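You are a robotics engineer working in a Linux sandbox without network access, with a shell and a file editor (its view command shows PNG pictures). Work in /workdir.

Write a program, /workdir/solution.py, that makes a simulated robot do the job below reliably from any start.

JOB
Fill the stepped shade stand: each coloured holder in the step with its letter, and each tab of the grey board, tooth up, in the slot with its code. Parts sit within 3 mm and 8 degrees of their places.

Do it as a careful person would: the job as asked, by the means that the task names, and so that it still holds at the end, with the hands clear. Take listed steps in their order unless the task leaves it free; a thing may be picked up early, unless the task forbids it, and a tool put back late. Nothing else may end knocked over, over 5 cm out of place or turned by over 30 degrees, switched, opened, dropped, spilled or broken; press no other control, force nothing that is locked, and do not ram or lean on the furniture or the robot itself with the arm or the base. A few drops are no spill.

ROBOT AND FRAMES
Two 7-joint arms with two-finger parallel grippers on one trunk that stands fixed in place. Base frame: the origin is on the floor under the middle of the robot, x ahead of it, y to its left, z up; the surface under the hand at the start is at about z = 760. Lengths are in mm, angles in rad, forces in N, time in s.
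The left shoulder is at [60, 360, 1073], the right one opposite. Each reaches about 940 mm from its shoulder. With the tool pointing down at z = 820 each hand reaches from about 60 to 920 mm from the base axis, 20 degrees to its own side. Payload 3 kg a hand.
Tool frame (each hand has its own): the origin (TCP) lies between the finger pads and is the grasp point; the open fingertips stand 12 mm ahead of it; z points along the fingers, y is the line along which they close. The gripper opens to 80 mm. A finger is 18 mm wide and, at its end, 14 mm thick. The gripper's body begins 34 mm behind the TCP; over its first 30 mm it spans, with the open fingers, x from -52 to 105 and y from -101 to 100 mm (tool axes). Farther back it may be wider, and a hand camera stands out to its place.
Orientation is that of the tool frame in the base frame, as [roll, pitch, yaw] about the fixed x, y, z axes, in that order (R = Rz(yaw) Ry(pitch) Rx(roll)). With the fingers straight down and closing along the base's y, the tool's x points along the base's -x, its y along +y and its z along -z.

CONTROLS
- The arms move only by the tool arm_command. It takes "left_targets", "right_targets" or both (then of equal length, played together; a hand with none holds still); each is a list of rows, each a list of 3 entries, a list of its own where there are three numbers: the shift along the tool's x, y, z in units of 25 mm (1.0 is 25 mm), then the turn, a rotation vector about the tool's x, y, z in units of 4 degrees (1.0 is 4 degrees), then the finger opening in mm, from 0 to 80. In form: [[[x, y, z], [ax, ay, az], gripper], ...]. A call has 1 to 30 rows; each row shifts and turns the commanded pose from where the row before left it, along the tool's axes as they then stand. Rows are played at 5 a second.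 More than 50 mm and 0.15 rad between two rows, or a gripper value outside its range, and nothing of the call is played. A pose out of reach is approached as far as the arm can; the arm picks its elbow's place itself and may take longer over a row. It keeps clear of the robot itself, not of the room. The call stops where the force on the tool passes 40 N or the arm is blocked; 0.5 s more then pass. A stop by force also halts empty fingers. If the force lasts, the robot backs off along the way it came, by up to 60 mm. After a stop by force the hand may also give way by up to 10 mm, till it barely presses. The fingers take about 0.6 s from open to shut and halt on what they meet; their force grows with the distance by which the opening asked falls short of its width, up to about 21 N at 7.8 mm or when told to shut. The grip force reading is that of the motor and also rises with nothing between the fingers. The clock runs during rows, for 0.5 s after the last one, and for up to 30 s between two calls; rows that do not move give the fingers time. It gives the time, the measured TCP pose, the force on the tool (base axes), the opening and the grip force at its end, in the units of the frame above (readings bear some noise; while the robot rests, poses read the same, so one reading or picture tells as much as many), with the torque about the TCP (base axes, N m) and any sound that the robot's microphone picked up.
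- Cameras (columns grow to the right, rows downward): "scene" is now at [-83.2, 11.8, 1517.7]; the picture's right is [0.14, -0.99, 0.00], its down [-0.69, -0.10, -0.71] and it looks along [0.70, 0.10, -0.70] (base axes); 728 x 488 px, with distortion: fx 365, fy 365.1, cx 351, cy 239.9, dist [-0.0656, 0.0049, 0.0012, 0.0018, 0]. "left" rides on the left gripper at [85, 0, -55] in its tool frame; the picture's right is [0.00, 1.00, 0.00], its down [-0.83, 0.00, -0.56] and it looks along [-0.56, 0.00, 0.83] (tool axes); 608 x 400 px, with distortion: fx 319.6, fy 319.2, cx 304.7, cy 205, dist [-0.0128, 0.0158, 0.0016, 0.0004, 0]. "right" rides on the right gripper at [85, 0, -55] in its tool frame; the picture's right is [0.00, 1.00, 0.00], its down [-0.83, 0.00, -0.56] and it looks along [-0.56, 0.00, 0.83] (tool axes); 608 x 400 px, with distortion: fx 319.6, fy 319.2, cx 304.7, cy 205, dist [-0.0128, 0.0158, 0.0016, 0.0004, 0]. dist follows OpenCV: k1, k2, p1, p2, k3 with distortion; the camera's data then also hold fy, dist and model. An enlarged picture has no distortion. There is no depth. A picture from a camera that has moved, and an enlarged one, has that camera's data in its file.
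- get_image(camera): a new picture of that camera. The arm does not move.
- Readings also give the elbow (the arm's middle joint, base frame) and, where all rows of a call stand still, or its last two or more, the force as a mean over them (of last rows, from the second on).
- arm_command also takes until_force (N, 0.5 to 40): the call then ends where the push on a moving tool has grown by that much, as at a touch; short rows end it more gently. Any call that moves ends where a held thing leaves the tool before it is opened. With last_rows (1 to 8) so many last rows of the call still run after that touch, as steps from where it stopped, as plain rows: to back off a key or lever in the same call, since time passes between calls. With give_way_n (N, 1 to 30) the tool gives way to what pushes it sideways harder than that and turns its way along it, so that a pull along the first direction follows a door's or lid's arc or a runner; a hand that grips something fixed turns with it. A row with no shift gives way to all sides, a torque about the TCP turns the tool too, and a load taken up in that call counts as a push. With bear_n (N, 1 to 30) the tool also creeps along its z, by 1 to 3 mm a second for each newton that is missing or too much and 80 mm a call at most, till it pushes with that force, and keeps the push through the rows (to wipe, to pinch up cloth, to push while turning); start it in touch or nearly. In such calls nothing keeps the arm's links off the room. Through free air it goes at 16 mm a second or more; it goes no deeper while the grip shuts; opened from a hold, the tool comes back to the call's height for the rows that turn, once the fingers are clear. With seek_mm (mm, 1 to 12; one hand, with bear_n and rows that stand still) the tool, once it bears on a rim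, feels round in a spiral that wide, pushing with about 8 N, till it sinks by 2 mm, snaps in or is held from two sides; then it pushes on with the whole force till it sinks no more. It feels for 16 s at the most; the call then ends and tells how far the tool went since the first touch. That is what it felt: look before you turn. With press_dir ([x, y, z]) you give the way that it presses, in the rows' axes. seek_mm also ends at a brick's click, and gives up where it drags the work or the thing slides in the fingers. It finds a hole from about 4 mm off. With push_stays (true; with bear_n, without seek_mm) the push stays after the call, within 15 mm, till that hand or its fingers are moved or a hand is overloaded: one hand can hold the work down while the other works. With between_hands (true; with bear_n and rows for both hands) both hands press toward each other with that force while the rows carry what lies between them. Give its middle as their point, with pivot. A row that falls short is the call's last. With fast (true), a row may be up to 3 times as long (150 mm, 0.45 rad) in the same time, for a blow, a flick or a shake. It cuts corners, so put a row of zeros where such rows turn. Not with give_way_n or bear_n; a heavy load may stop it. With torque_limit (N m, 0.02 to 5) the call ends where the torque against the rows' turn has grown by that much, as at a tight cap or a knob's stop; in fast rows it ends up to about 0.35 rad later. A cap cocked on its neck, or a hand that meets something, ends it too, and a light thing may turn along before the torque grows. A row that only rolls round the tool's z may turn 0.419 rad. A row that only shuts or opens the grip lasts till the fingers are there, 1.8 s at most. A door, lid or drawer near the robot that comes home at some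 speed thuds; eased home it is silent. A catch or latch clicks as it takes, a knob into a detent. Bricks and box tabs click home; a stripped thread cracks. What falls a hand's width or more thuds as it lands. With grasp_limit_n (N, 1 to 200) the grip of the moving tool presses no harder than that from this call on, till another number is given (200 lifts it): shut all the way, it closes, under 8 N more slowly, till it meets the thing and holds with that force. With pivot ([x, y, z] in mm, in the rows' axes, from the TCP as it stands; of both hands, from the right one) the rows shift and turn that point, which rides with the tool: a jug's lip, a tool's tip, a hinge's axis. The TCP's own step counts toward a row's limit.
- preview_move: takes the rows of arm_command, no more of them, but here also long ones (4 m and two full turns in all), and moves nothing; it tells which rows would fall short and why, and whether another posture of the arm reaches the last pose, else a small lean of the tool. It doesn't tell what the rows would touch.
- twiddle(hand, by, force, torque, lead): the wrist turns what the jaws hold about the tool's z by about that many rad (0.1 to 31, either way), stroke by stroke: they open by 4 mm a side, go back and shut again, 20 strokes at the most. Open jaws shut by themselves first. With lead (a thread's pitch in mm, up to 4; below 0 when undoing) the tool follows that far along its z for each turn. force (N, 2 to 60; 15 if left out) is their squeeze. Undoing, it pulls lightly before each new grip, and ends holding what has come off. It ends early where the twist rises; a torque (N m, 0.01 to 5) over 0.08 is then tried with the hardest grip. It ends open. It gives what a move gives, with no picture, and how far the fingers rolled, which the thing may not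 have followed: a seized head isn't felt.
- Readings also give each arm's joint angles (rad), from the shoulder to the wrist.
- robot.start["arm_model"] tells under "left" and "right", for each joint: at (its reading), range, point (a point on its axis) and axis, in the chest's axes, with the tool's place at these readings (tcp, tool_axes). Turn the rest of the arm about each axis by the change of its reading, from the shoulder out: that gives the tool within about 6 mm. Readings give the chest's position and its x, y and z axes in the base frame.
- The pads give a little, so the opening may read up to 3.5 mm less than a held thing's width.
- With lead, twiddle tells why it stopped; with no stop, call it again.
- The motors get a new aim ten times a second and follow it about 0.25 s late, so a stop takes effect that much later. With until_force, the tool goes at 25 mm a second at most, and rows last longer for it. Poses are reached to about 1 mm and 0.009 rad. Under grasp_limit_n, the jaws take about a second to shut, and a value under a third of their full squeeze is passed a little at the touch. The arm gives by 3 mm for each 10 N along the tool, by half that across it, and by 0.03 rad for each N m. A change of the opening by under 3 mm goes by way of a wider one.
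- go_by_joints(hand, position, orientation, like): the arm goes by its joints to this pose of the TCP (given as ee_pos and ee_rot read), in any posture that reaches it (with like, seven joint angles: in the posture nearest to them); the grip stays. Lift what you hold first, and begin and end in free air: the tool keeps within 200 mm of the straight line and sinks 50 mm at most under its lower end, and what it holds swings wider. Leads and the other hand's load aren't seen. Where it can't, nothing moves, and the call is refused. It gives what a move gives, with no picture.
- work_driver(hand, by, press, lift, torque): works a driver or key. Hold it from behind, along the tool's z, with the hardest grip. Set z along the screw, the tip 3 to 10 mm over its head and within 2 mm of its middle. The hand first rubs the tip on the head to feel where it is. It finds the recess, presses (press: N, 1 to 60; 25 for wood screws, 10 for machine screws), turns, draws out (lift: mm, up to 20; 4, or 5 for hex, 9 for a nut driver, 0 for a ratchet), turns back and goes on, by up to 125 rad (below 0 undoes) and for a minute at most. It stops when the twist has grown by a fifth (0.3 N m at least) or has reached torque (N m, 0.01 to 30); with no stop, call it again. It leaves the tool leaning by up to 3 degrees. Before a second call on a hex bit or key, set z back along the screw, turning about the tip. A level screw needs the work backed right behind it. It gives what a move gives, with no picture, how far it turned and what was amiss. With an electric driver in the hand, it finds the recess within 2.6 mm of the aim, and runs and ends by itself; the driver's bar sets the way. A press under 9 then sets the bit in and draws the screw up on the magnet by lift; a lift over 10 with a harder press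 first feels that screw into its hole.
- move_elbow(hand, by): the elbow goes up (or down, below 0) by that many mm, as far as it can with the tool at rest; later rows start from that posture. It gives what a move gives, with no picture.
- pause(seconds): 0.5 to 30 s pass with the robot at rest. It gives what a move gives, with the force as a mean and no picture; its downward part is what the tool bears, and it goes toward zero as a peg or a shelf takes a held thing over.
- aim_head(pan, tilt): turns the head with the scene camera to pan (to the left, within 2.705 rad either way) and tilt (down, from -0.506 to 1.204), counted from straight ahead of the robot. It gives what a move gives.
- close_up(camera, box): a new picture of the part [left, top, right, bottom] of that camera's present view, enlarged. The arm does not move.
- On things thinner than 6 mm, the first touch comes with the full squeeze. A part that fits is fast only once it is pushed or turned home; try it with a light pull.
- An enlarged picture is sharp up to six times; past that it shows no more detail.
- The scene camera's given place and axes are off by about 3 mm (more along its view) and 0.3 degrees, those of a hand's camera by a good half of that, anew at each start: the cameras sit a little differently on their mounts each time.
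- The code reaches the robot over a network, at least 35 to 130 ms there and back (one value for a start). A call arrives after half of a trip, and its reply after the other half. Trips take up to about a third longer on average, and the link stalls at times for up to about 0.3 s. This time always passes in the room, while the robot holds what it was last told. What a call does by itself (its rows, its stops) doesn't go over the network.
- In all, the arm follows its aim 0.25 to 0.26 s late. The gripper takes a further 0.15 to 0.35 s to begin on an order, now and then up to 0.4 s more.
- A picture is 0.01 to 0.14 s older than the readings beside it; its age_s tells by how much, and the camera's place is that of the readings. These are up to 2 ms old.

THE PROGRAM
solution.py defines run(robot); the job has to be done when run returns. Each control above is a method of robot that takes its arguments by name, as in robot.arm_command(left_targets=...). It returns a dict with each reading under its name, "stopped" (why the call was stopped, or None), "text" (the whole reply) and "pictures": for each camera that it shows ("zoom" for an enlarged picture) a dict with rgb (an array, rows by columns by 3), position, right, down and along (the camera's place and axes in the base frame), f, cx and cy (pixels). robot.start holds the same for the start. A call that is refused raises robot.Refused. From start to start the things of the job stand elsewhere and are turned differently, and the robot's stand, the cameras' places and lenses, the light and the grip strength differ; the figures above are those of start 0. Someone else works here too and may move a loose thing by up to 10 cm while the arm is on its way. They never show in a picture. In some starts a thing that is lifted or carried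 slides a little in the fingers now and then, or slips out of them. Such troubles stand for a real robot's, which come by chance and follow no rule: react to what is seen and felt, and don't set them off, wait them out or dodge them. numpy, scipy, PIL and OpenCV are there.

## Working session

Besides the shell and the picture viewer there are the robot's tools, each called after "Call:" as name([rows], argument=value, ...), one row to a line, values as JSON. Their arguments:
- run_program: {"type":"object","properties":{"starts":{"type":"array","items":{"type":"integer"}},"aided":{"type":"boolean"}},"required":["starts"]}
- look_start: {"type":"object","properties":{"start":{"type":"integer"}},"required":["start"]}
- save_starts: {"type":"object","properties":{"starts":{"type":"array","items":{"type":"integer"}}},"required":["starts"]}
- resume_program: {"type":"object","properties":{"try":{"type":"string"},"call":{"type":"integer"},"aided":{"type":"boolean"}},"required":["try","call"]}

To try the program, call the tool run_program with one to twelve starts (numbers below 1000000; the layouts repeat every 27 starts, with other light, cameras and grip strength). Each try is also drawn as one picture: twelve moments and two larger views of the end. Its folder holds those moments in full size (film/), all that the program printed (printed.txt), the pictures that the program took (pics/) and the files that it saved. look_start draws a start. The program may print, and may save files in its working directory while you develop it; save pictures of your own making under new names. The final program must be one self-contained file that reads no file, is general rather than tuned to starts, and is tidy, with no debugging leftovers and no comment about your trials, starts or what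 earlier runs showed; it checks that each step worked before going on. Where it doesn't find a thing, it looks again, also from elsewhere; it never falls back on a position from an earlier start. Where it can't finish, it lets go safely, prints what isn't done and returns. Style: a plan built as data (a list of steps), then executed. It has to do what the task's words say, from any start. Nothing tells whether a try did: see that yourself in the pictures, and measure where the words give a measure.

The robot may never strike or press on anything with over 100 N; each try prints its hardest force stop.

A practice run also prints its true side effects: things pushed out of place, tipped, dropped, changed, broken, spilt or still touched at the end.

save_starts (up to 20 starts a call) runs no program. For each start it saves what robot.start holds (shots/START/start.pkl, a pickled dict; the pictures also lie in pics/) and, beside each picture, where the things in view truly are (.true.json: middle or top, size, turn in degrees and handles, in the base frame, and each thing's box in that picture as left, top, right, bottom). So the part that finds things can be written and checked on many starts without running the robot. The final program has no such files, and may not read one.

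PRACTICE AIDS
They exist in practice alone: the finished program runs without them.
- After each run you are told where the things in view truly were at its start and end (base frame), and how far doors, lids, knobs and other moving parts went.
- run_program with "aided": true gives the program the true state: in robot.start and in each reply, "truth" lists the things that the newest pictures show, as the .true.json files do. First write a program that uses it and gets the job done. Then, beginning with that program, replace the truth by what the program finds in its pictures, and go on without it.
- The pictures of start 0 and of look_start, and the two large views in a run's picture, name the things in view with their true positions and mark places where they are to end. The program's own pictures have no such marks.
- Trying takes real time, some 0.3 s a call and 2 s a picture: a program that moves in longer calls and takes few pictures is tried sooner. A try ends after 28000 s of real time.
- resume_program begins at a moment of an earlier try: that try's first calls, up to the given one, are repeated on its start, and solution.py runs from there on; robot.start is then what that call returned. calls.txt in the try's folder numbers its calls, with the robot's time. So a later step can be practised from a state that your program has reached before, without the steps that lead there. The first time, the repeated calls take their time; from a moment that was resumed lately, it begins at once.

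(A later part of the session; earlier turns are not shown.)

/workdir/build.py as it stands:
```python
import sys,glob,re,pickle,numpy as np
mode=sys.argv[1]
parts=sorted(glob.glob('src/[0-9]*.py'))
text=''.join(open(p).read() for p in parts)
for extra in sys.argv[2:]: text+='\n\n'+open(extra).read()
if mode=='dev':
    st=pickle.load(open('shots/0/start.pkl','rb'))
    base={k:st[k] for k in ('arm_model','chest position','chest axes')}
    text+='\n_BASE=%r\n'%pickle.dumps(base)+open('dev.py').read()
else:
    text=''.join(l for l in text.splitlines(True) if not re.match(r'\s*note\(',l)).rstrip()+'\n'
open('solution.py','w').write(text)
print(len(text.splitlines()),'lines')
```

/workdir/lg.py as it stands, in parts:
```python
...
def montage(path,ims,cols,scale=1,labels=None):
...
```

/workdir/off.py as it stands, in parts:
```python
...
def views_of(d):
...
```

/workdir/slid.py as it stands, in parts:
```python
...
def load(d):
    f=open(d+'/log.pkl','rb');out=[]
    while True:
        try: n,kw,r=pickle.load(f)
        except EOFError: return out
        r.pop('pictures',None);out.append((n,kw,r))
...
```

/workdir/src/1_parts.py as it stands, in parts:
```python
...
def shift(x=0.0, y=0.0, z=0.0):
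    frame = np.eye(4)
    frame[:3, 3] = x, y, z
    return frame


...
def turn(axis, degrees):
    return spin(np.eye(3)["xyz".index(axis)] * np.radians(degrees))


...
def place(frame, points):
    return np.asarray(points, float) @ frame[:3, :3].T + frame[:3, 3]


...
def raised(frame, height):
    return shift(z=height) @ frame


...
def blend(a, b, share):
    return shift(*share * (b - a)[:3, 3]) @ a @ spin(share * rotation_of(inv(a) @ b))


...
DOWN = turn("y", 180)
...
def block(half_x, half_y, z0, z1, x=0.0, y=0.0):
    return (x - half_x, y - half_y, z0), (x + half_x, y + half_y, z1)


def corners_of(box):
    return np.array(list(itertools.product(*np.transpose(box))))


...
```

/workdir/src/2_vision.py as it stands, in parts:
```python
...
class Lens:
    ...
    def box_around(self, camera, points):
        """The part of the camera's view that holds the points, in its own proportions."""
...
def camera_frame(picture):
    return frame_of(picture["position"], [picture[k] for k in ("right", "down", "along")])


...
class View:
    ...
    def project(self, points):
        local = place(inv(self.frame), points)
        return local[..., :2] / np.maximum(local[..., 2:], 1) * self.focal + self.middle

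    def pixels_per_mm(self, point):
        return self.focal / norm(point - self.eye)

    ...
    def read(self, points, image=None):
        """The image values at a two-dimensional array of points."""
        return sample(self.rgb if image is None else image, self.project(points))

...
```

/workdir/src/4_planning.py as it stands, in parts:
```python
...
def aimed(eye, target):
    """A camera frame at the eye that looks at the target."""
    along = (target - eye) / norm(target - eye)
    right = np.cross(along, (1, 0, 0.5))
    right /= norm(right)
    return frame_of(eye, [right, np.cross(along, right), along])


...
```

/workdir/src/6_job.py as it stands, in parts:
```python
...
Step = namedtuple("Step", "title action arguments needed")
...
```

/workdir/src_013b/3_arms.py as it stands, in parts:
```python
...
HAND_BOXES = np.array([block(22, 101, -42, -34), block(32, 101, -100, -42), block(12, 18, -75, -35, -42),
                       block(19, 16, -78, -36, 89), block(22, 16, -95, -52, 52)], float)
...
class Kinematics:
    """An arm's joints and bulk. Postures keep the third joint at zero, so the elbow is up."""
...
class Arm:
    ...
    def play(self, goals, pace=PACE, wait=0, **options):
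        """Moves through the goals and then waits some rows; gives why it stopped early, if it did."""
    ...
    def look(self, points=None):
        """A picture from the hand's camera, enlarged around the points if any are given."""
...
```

View /workdir/v/a.png

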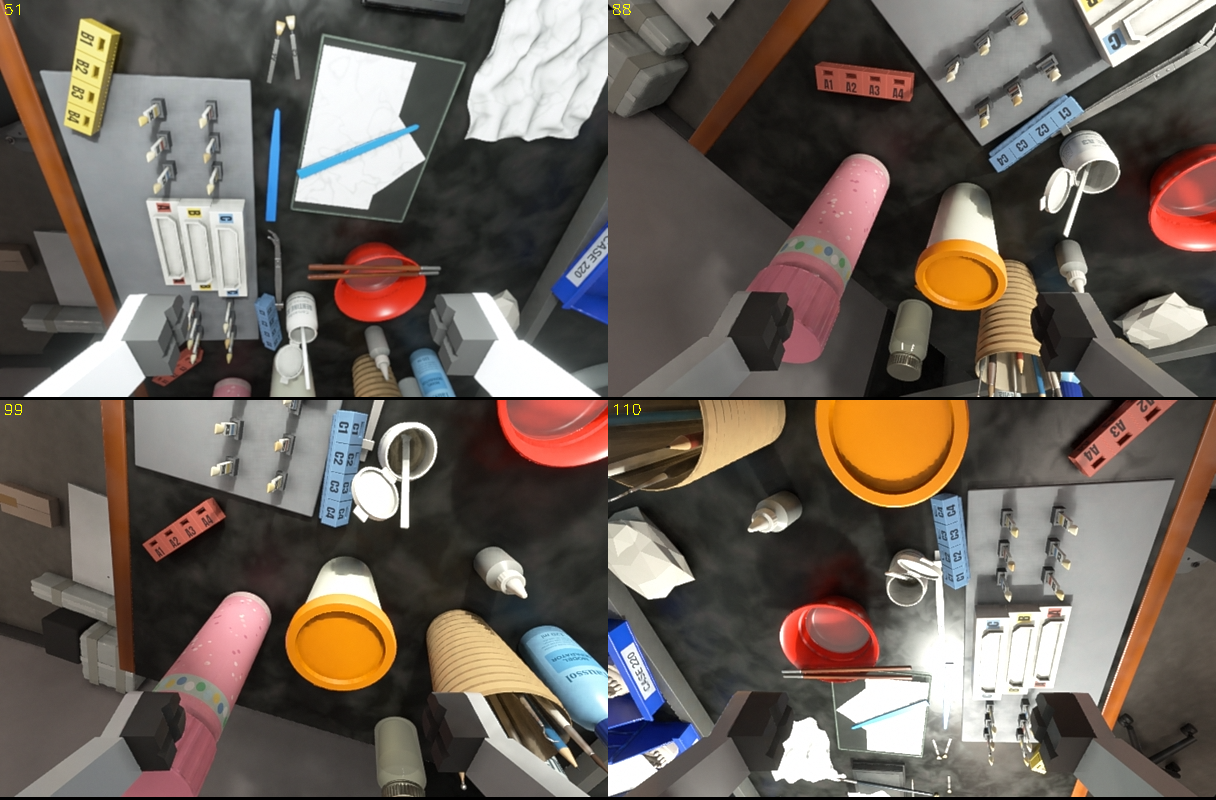

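```bash
cd /workdir && cat > exp/e4.py <<'E'
def portraits(job):
    left, right = job.arms
    job.robot.aim_head(pan=0.0, tilt=0.6)
    camera = camera_frame(job.robot.get_image(camera="scene")["pictures"]["scene"])
    eye = aimed(np.array([430, -260, 1040.0]), np.array([430, 200, 1040.0]))
    tool = shift(430, -190, 1060) @ turn("x", 52) @ turn("z", 90) @ DOWN
    right.play([raised(right.aim, 120), tool])
    for yaw in (-135, -90, -45, 0, 45, 90):
        goal = shift(430, 200, 950) @ turn("z", yaw) @ DOWN
        left.play([blend(left.aim, goal, 0.5), goal], wait=2)
        right.look(place(goal, corners_of(block(100, 100, -300, 20))))
        job.robot.close_up(camera="scene", box=job.scene_lens.box_around(camera, place(goal, corners_of(block(100, 100, -300, 20)))))
PLAN = PLAN[:1] + [Step("portraits", portraits, (), True)]
E
python3 build.py dev exp/e4.py
```

```text
1829 lines
```

Call:
run_program(starts=[5])

```text
start 5: the program ran to its end; ended at 27 s after 23 calls; force stops 0; side effects: none; picture: runs/016_start5/film.png
truly, at the start (base frame, mm): sample tab middle [748.0, 252.0, 794.0], turned -90.0 degrees; sample tab middle [800.0, 286.0, 794.0], turned -90.0 degrees; sample tab middle [748.0, 2.0, 794.0], turned -90.0 degrees; sample tab middle [800.0, -32.0, 794.0], turned -90.0 degrees; tab holder middle [691.0, -62.0, 778.0], turned -72.0 degrees; sample tab middle [748.0, -66.0, 794.0], turned -90.0 degrees; sample tab middle [800.0, 218.0, 794.0], turned -90.0 degrees; sample tab middle [800.0, -66.0, 794.0], turned -90.0 degrees; sample tab middle [748.0, 286.0, 794.0], turned -90.0 degrees; tab holder middle [694.0, 332.0, 776.0], turned 110.0 degrees; sample tab middle [800.0, 2.0, 794.0], turned -90.0 degrees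; sample tab middle [748.0, -32.0, 794.0], turned -90.0 degrees; sample tab middle [748.0, 218.0, 794.0], turned -90.0 degrees; sample tab middle [800.0, 252.0, 794.0], turned -90.0 degrees; tab holder middle [653.0, 65.0, 778.0], turned -139.0 degrees; pink flask lid middle [788.0, -243.0, 975.0], turned -90.0 degrees
truly, at the end (base frame, mm): sample tab middle [748.0, 252.0, 794.0], turned -90.0 degrees; sample tab middle [800.0, 286.0, 794.0], turned -90.0 degrees; sample tab middle [748.0, 2.0, 794.0], turned -90.0 degrees; sample tab middle [800.0, -32.0, 794.0], turned -90.0 degrees; tab holder middle [691.0, -62.0, 778.0], turned -72.0 degrees; sample tab middle [748.0, -66.0, 794.0], turned -90.0 degrees; sample tab middle [800.0, 218.0, 794.0], turned -90.0 degrees; sample tab middle [800.0, -66.0, 794.0], turned -90.0 degrees; sample tab middle [748.0, 286.0, 794.0], turned -90.0 degrees; tab holder middle [694.0, 332.0, 776.0], turned 110.0 degrees; sample tab middle [800.0, 2.0, 794.0], turned -90.0 degrees; sample tab middle [748.0, -32.0, 794.0], turned -90.0 degrees; sample tab middle [748.0, 218.0, 794.0], turned -90.0 degrees; sample tab middle [800.0, 252.0, 794.0], turned -90.0 degrees; tab holder middle [653.0, 65.0, 778.0], turned -139.0 degrees; pink flask lid middle [788.0, -243.0, 975.0], turned -90.0 degrees
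Not in place: holder A, holder B, holder C, tab A1, tab A2, tab A3, tab A4, tab B1, tab B2, tab B3, tab B4, tab C1, tab C2, tab C3, tab C4
```

```bash
cd /workdir && export OMP_NUM_THREADS=1 && cat > t37.py <<'E'
exec(open('off.py').read())
L=lg.load('runs/016_start5');st,lens,V=views_of('runs/016_start5')
ims=[]
K=Kinematics(st,'left')
def model(v,P):
    im=np.ascontiguousarray(np.clip(v.rgb*1.5,0,255).astype(np.uint8))
    for b in list(HAND_BOXES)+list(globals().get('EXTRA',[])):
        cv2.polylines(im,[cv2.convexHull(np.int32(v.project(place(P,corners_of(b)))))],True,(0,255,0),1)
    for s in K.wrist:
        c=place(P,s[:3]);cv2.circle(im,tuple(np.int32(v.project(c)).tolist()),int(s[3]*v.pixels_per_mm(c)),(255,0,255),1)
    return im
for v in V['right']:
    r=[x for n,k,x in L[:v.call] if 'left_ee_pos' in x][-1];P=shift(*r['left_ee_pos']);P[:3,:3]=Rotation.from_euler('xyz',r['left_ee_rot']).as_matrix()
    ims.append(model(v,P));print(v.eye,v.focal)
lg.montage('v/a.png',ims,2,1.0,[-135,-90,-45,0,45,90])
E
python3 t37.py
```

```text
[ 428.19 -284.49 1025.73] 468.2
[ 428.19 -284.49 1025.73] 484.5
[ 428.19 -284.49 1025.73] 468.2
[ 428.19 -284.49 1025.73] 484.5
[ 428.19 -284.49 1025.73] 468.2
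[ 428.19 -284.49 1025.73] 484.5
```

View /workdir/v/a.png

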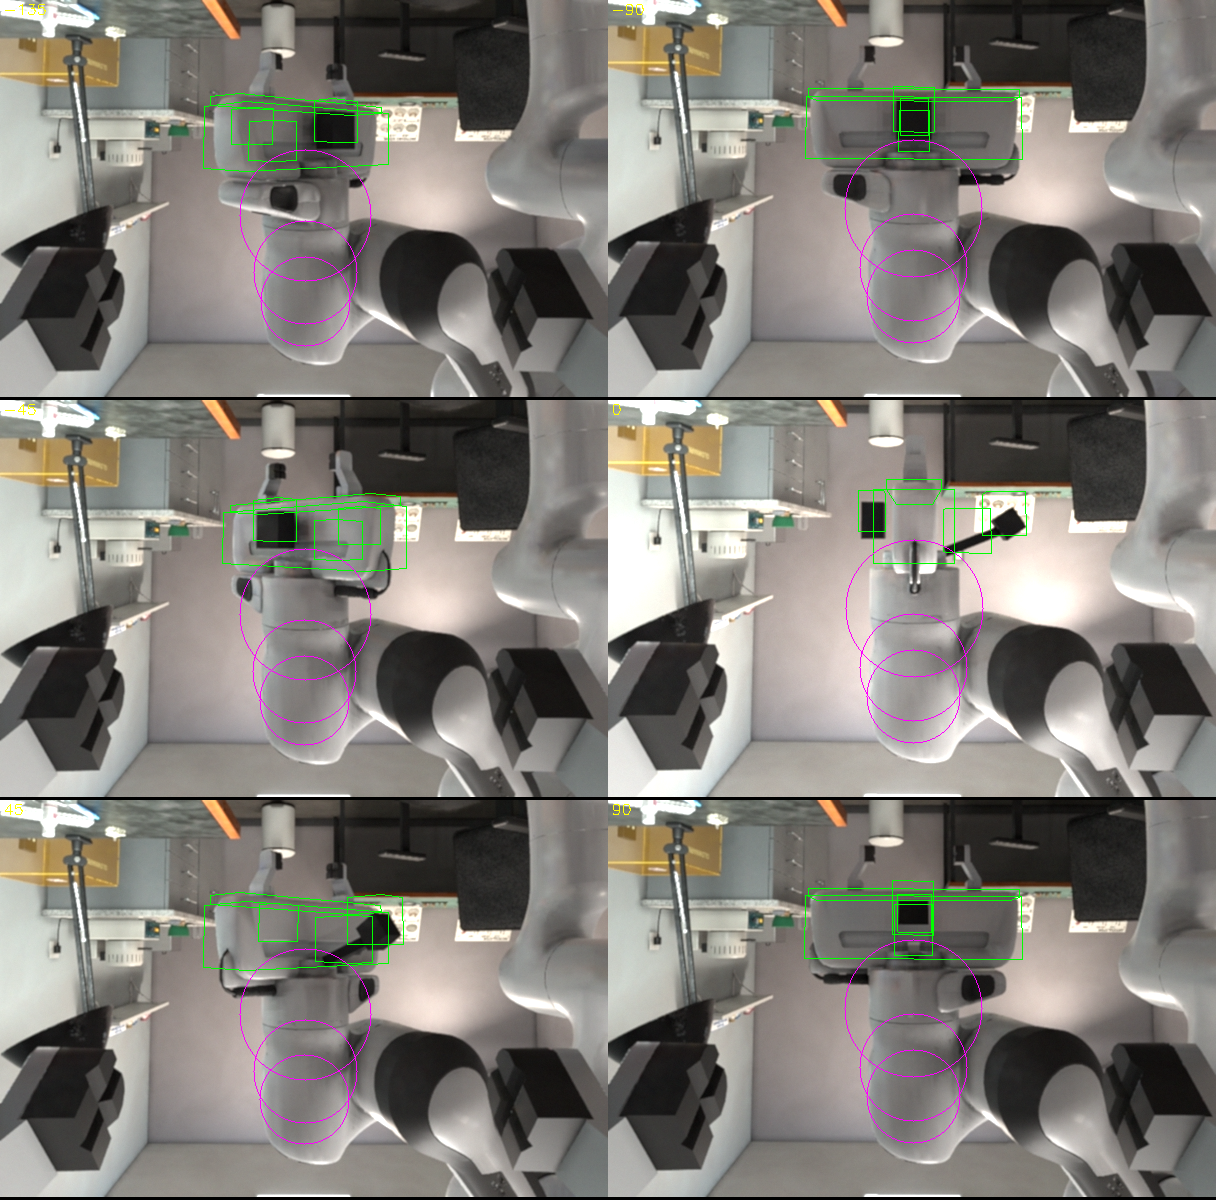

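```bash
cd /workdir && ls && wc -l src/* && cat src/1_parts.py
```

```text
ba.py
build.py
cam005.npy
cam007.npy
dev.py
ed.py
exp
f1.txt
f2.txt
fake.py
g1.py
g2.py
g3.py
g4.py
geo.py
hm.py
hull.py
lg.py
lib0.py
mg.py
mont.py
off.py
pics
runs
shots
slid.py
solution.py
src
src_013b
st.py
start0
t1.py
t10.py
t11.py
t12.py
t13.py
t14.py
t15.py
t16.py
t17.py
t18.py
t19.py
t2.py
t20.py
t21.py
t22.py
t23.py
t24.py
t25.py
t26.py
t27.py
t28.py
t29.py
t3.py
t30.py
t31.py
t32.py
t33.py
t34.py
t35.py
t36.py
t37.py
t4.py
t5.py
t6.py
t7.py
t8.py
t9.py
tab.py
tr.py
v
  293 src/1_parts.py
  505 src/2_vision.py
  171 src/3_arms.py
  123 src/4_planning.py
  106 src/5_parts_handling.py
  574 src/6_job.py
 1772 total
"""Fill the stepped shade stand: three holders into their steps, twelve tabs into their slots.

Parts are found by fitting their known shapes to camera pictures. Every grasp is chosen
against a model of the arms and a map of what stands on the desk. Lengths are in mm; a
"frame" is a 4x4 pose, in the base frame unless its name says otherwise.
"""
import contextlib
import copy
import functools
import itertools
from collections import namedtuple

import cv2
import numpy as np
from numpy.linalg import inv, norm
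from scipy import ndimage
from scipy.optimize import least_squares, linear_sum_assignment
from scipy.sparse.csgraph import dijkstra
from scipy.spatial.transform import Rotation


class Trouble(Exception):
    """A step did not work out; looking again and retrying may help."""


# ---------------------------------------------------------------------------- frames

def shift(x=0.0, y=0.0, z=0.0):
    frame = np.eye(4)
    frame[:3, 3] = x, y, z
    return frame


def spin(vector):
    """The frame turned by a rotation vector in radians."""
    frame = np.eye(4)
    frame[:3, :3] = cv2.Rodrigues(np.asarray(vector, float))[0]
    return frame


def turn(axis, degrees):
    return spin(np.eye(3)["xyz".index(axis)] * np.radians(degrees))


def motion_of(six):
    """The frame of a shift and a rotation vector, given as six numbers."""
    return shift(*six[:3]) @ spin(six[3:])


def frame_of(position, axes):
    frame = shift(*position)
    frame[:3, :3] = Rotation.from_matrix(np.transpose(axes)).as_matrix()
    return frame


def rotation_of(frame):
    return Rotation.from_matrix(frame[:3, :3]).as_rotvec()


def place(frame, points):
    return np.asarray(points, float) @ frame[:3, :3].T + frame[:3, 3]


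def place_all(frames, points):
    """The points placed by each of the frames."""
    return points @ frames[:, :3, :3].transpose(0, 2, 1) + frames[:, None, :3, 3]


def about(point, motion):
    """The motion carried out about a point instead of the origin."""
    return shift(*point) @ motion @ shift(*-np.asarray(point, float))


def raised(frame, height):
    return shift(z=height) @ frame


def gap(a, b):
    """Distance and angle in degrees between two frames."""
    return norm(a[:3, 3] - b[:3, 3]), np.degrees(norm(rotation_of(inv(a) @ b)))


def blend(a, b, share):
    return shift(*share * (b - a)[:3, 3]) @ a @ spin(share * rotation_of(inv(a) @ b))


def heading(vector):
    return np.degrees(np.arctan2(vector[1], vector[0]))


def spread(limit, step):
    count = int(round(limit / step))
    return np.arange(-count, count + 1) * step


DOWN = turn("y", 180)


# ---------------------------------------------------------------------------- the parts

def loop(corners):
    return list(zip(corners, corners[1:] + corners[:1]))


def outline(x0, x1, y0, y1, z):
    return loop([(x0, y0, z), (x1, y0, z), (x1, y1, z), (x0, y1, z)])


def keyed_outline(x, half_x, half_y, cut, z):
    """A rectangle with its two rear corners cut off."""
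    side = [(x - half_x, half_y), (x + half_x - cut, half_y), (x + half_x, half_y - cut)]
    return loop([(a, b, z) for a, b in side] + [(a, -b, z) for a, b in side[::-1]])


def uprights(half_x, half_y, z0, z1, x=0.0, y=0.0):
    return [((x + a, y + b, z0), (x + a, y + b, z1))
            for a in (-half_x, half_x) for b in (-half_y, half_y)]


def block(half_x, half_y, z0, z1, x=0.0, y=0.0):
    return (x - half_x, y - half_y, z0), (x + half_x, y + half_y, z1)


def corners_of(box):
    return np.array(list(itertools.product(*np.transpose(box))))


def skin(box, spacing):
    """Points all over the surface of a box."""
    ticks = [np.linspace(a, b, int(np.ceil((b - a) / spacing)) + 1) for a, b in zip(*box)]
    points = np.stack(np.meshgrid(*ticks), -1).reshape(-1, 3)
    return points[((points == box[0]) | (points == box[1])).any(1)]


class Shape:
    """A rigid part: solid boxes, and points along the edges that show in a picture."""

    def __init__(self, builds, spacing):
        boxes, edges = (sum(lists, []) for lists in zip(*builds))
        self.boxes = np.array(boxes, float)
        self.centre = (self.boxes[:, 0].min(0) + self.boxes[:, 1].max(0)) / 2
        self.corners = np.vstack([corners_of(box) for box in self.boxes])
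        self.skin = np.vstack([skin(box, 2 * spacing) for box in self.boxes])
        points, tangents = [], []
        for start, end in np.array(edges, float):
            length = norm(end - start)
            count = max(2, int(length / spacing))
            margin = min(0.2, 1.0 / length)
            share = margin + (1 - 2 * margin) * (np.arange(count) + 0.5) / count
            points.append(start + share[:, None] * (end - start))
            tangents.append(np.tile((end - start) / length, (count, 1)))
        self.points, self.tangents = np.vstack(points), np.vstack(tangents)


DESK_Z = 760.0
LETTERS = "ABC"
CODES = [letter + digit for letter in LETTERS for digit in "1234"]

# Board frame: the middle of its top; x runs up the steps, y along them to the left.
# The stand's frame is the same as long as nobody has shifted it on the board.
BOARD_HALF = (100.0, 205.0)
BOARD_THICKNESS = 6.0
STEPS = [(-6.0, 10.0), (32.0, 21.0), (70.0, 32.0)]
LETTER_PATCH_Y = 59.5
SOCKETS = [(x, side * y) for side in (1, -1) for x in (8.0, 60.0) for y in (108.0, 142.0, 176.0)]
SOCKET_DEPTH = 12.0
POCKET_DEPTH = 6.0

# Holder frame: the middle of its sole; x runs from the codes to the slots, slot 1 lies at +y.
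HOLDER_HEIGHT = 24.0
SLOT_X = 6.1
SLOT_Y = {"1": 37.5, "2": 12.5, "3": -12.5, "4": -37.5}
SLOT_DEPTH = 14.0

# Tab frame: the middle of its lower end; x runs through the flat handle, z up to the tooth.
TAB_HALF = (1.5, 4.8)
TAB_SHOULDER = 42.0
TAB_LENGTH = 57.0
TAB_BAND = (17.5, 24.0)


def board_build():
    boxes, edges = [block(*BOARD_HALF, -BOARD_THICKNESS, 0)], []
    for x, y in SOCKETS:
        boxes.append(block(5, 8.1, 0, SOCKET_DEPTH, x, y))
        edges += outline(x - 5, x + 5, y - 8.1, y + 8.1, SOCKET_DEPTH)
        edges += uprights(5, 8.1, 0, SOCKET_DEPTH, x, y)
    return boxes, edges


def stand_build():
    boxes, edges = [], []
    for x, z in STEPS:
        boxes += [block(19, 68, 0, z, x), block(8.3, 50.3, z, z + 6, x - 4),
                  block(12.3, 42.3, z, z + 6, x)]
        edges += outline(x - 19, x + 19, -68, 68, z) + keyed_outline(x, 12.3, 50.3, 8, z + 6.2)
        for y in (-LETTER_PATCH_Y, LETTER_PATCH_Y):
            edges += outline(x - 8, x + 8, y - 6.5, y + 6.5, z)
    return boxes, edges


def holder_build():
    boxes = [block(12, 50, 6, 24), block(5.4, 46.4, 0, 6, -3), block(8.4, 40.4, 0, 6)]
    edges = outline(-12, 12, -50, 50, 24) + outline(-12, 12, -50, 50, 6) + uprights(12, 50, 6, 24)
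    edges += keyed_outline(0, 8.4, 46.4, 6, 0)
    edges += [((-12, y, 24), (12, y, 24)) for y in (-25, 0, 25)]
    for y in SLOT_Y.values():
        edges += outline(SLOT_X - 2.1, SLOT_X + 2.1, y - 5.4, y + 5.4, 23.8)
    return boxes, edges


def tab_build():
    x, y = TAB_HALF
    boxes = [block(x, y, 0, TAB_SHOULDER), block(3.3, 3.6, 46, 52), block(1.5, 4.3, 52, TAB_LENGTH)]
    edges = uprights(x, y, 0, TAB_SHOULDER) + outline(-x, x, -y, y, 0)
    edges += outline(-x, x, -y, y, TAB_SHOULDER)
    edges += [((side, -y, z), (side, y, z)) for side in (-x, x) for z in TAB_BAND]
    return boxes, edges


BOARD, STAND = Shape([board_build()], 1.5), Shape([stand_build()], 3.0)
BOARD_WITH_STAND = Shape([board_build(), stand_build()], 3.0)
HOLDER, TAB = Shape([holder_build()], 2.0), Shape([tab_build()], 1.0)

# The printed characters as pen strokes, 10 units high: (width, strokes).
GLYPHS = {
    "A": (5.2, [[(1, .9), (2.2, 9.1), (3, 9.1), (4.2, .9)], [(1.3, 2.7), (3.9, 2.7)]]),
    "B": (5.0, [[(1, 5.4), (2.5, 5.4), (4, 4.4), (4, 1.8), (3.2, .9), (1, .9), (1, 9.1), (3, 9.1),
                 (3.8, 8.2), (3.8, 6.4), (2.5, 5.4)]]),
    "C": (4.9, [[(3.9, 7.2), (3.9, 8.3), (3.3, 9.1), (1.7, 9.1), (1, 8.3), (1, 1.7), (1.7, .9),
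                 (3.3, .9), (3.9, 1.7), (3.9, 3.2)]]),
    "1": (3.4, [[(2.4, .9), (2.4, 9.1), (.8, 8)]]),
    "2": (5.0, [[(1, 7.2), (1, 8.2), (1.7, 9.1), (3.3, 9.1), (4, 8.2), (4, 6.8), (1.1, 2.5),
                 (1.1, .9), (4.1, .9)]]),
    "3": (5.0, [[(1, 7.4), (1, 8.3), (1.7, 9.1), (3.2, 9.1), (3.9, 8.2), (3.9, 6.4), (2.6, 5.4),
                 (4, 4.4), (4, 1.8), (3.3, .9), (1.7, .9), (1, 1.8), (1, 3.2)]]),
    "4": (5.4, [[(3.7, .9), (3.7, 9.1), (2.8, 9.1), (.9, 2.6), (4.6, 2.6)]]),
}
PRINT_SCALE = 4

# A flat patch on a part: its middle, its reading directions and its size.
Face = namedtuple("Face", "middle right up width height")


def face_points(face):
    across = (np.arange(int(face.width * PRINT_SCALE)) + 0.5) / PRINT_SCALE - face.width / 2
    down = (np.arange(int(face.height * PRINT_SCALE)) + 0.5) / PRINT_SCALE - face.height / 2
    return (np.array(face.middle) + across[None, :, None] * np.array(face.right)
            - down[:, None, None] * np.array(face.up))


def printed(face, words, size):
    """The ink on a face (1 where dark); words are (text, right of middle, above middle)."""
    fine = 4 * PRINT_SCALE
    ink = np.zeros((int(face.height * fine), int(face.width * fine)), np.uint8)
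    unit = size / 10
    for text, right, up in words:
        left = right - unit * (sum(GLYPHS[c][0] + 0.7 for c in text) - 0.7) / 2
        for width, strokes in (GLYPHS[c] for c in text):
            for stroke in strokes:
                xy = np.array(stroke) * unit + (left, up - size / 2)
                pixels = (xy * (1, -1) + (face.width / 2, face.height / 2)) * fine
                cv2.polylines(ink, [pixels.astype(np.int32)], False, 255, int(1.9 * unit * fine))
            left += unit * (width + 0.7)
    shape = (int(face.width * PRINT_SCALE), int(face.height * PRINT_SCALE))
    return cv2.resize(ink, shape, interpolation=cv2.INTER_AREA).astype(np.float32) / 255


def holder_faces(letter):
    """The four long faces of a holder, each with its ink."""
    top = Face((0, 0, 24), (0, -1, 0), (1, 0, 0), 96, 22)
    front = Face((-12, 0, 15), (0, -1, 0), (0, 0, 1), 96, 15)
    back = Face((12, 0, 15), (0, 1, 0), (0, 0, 1), 96, 15)
    sole = Face((0, 0, 0), (0, 1, 0), (1, 0, 0), 78, 14)
    top_ink = printed(top, [(letter + d, -y, -5.0) for d, y in SLOT_Y.items()], 10)
    spots = face_points(top)
    for y in SLOT_Y.values():
        top_ink[(abs(spots[..., 0] - SLOT_X) < 2.1) & (abs(spots[..., 1] - y) < 5.4)] = 1
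    front_ink = printed(front, [(letter + d, -y, 0.8) for d, y in SLOT_Y.items()], 10)
    return [(top, top_ink), (front, front_ink), (back, printed(back, [], 10)),
            (sole, printed(sole, [], 10))]


def tab_face(side, z, length):
    """A patch on the front (side -1) or back (side 1) of a tab; its code reads upward."""
    return Face((side * TAB_HALF[0], 0, z), (0, 0, 1), (0, -side, 0), length, 8.5)


HOLDER_FACES = {letter: holder_faces(letter) for letter in LETTERS}
TAB_INK = {code: printed(tab_face(-1, 0, 12), [(code, 0, 0)], 8.6) for code in CODES}
TAB_CODE_Z = 33.2
```

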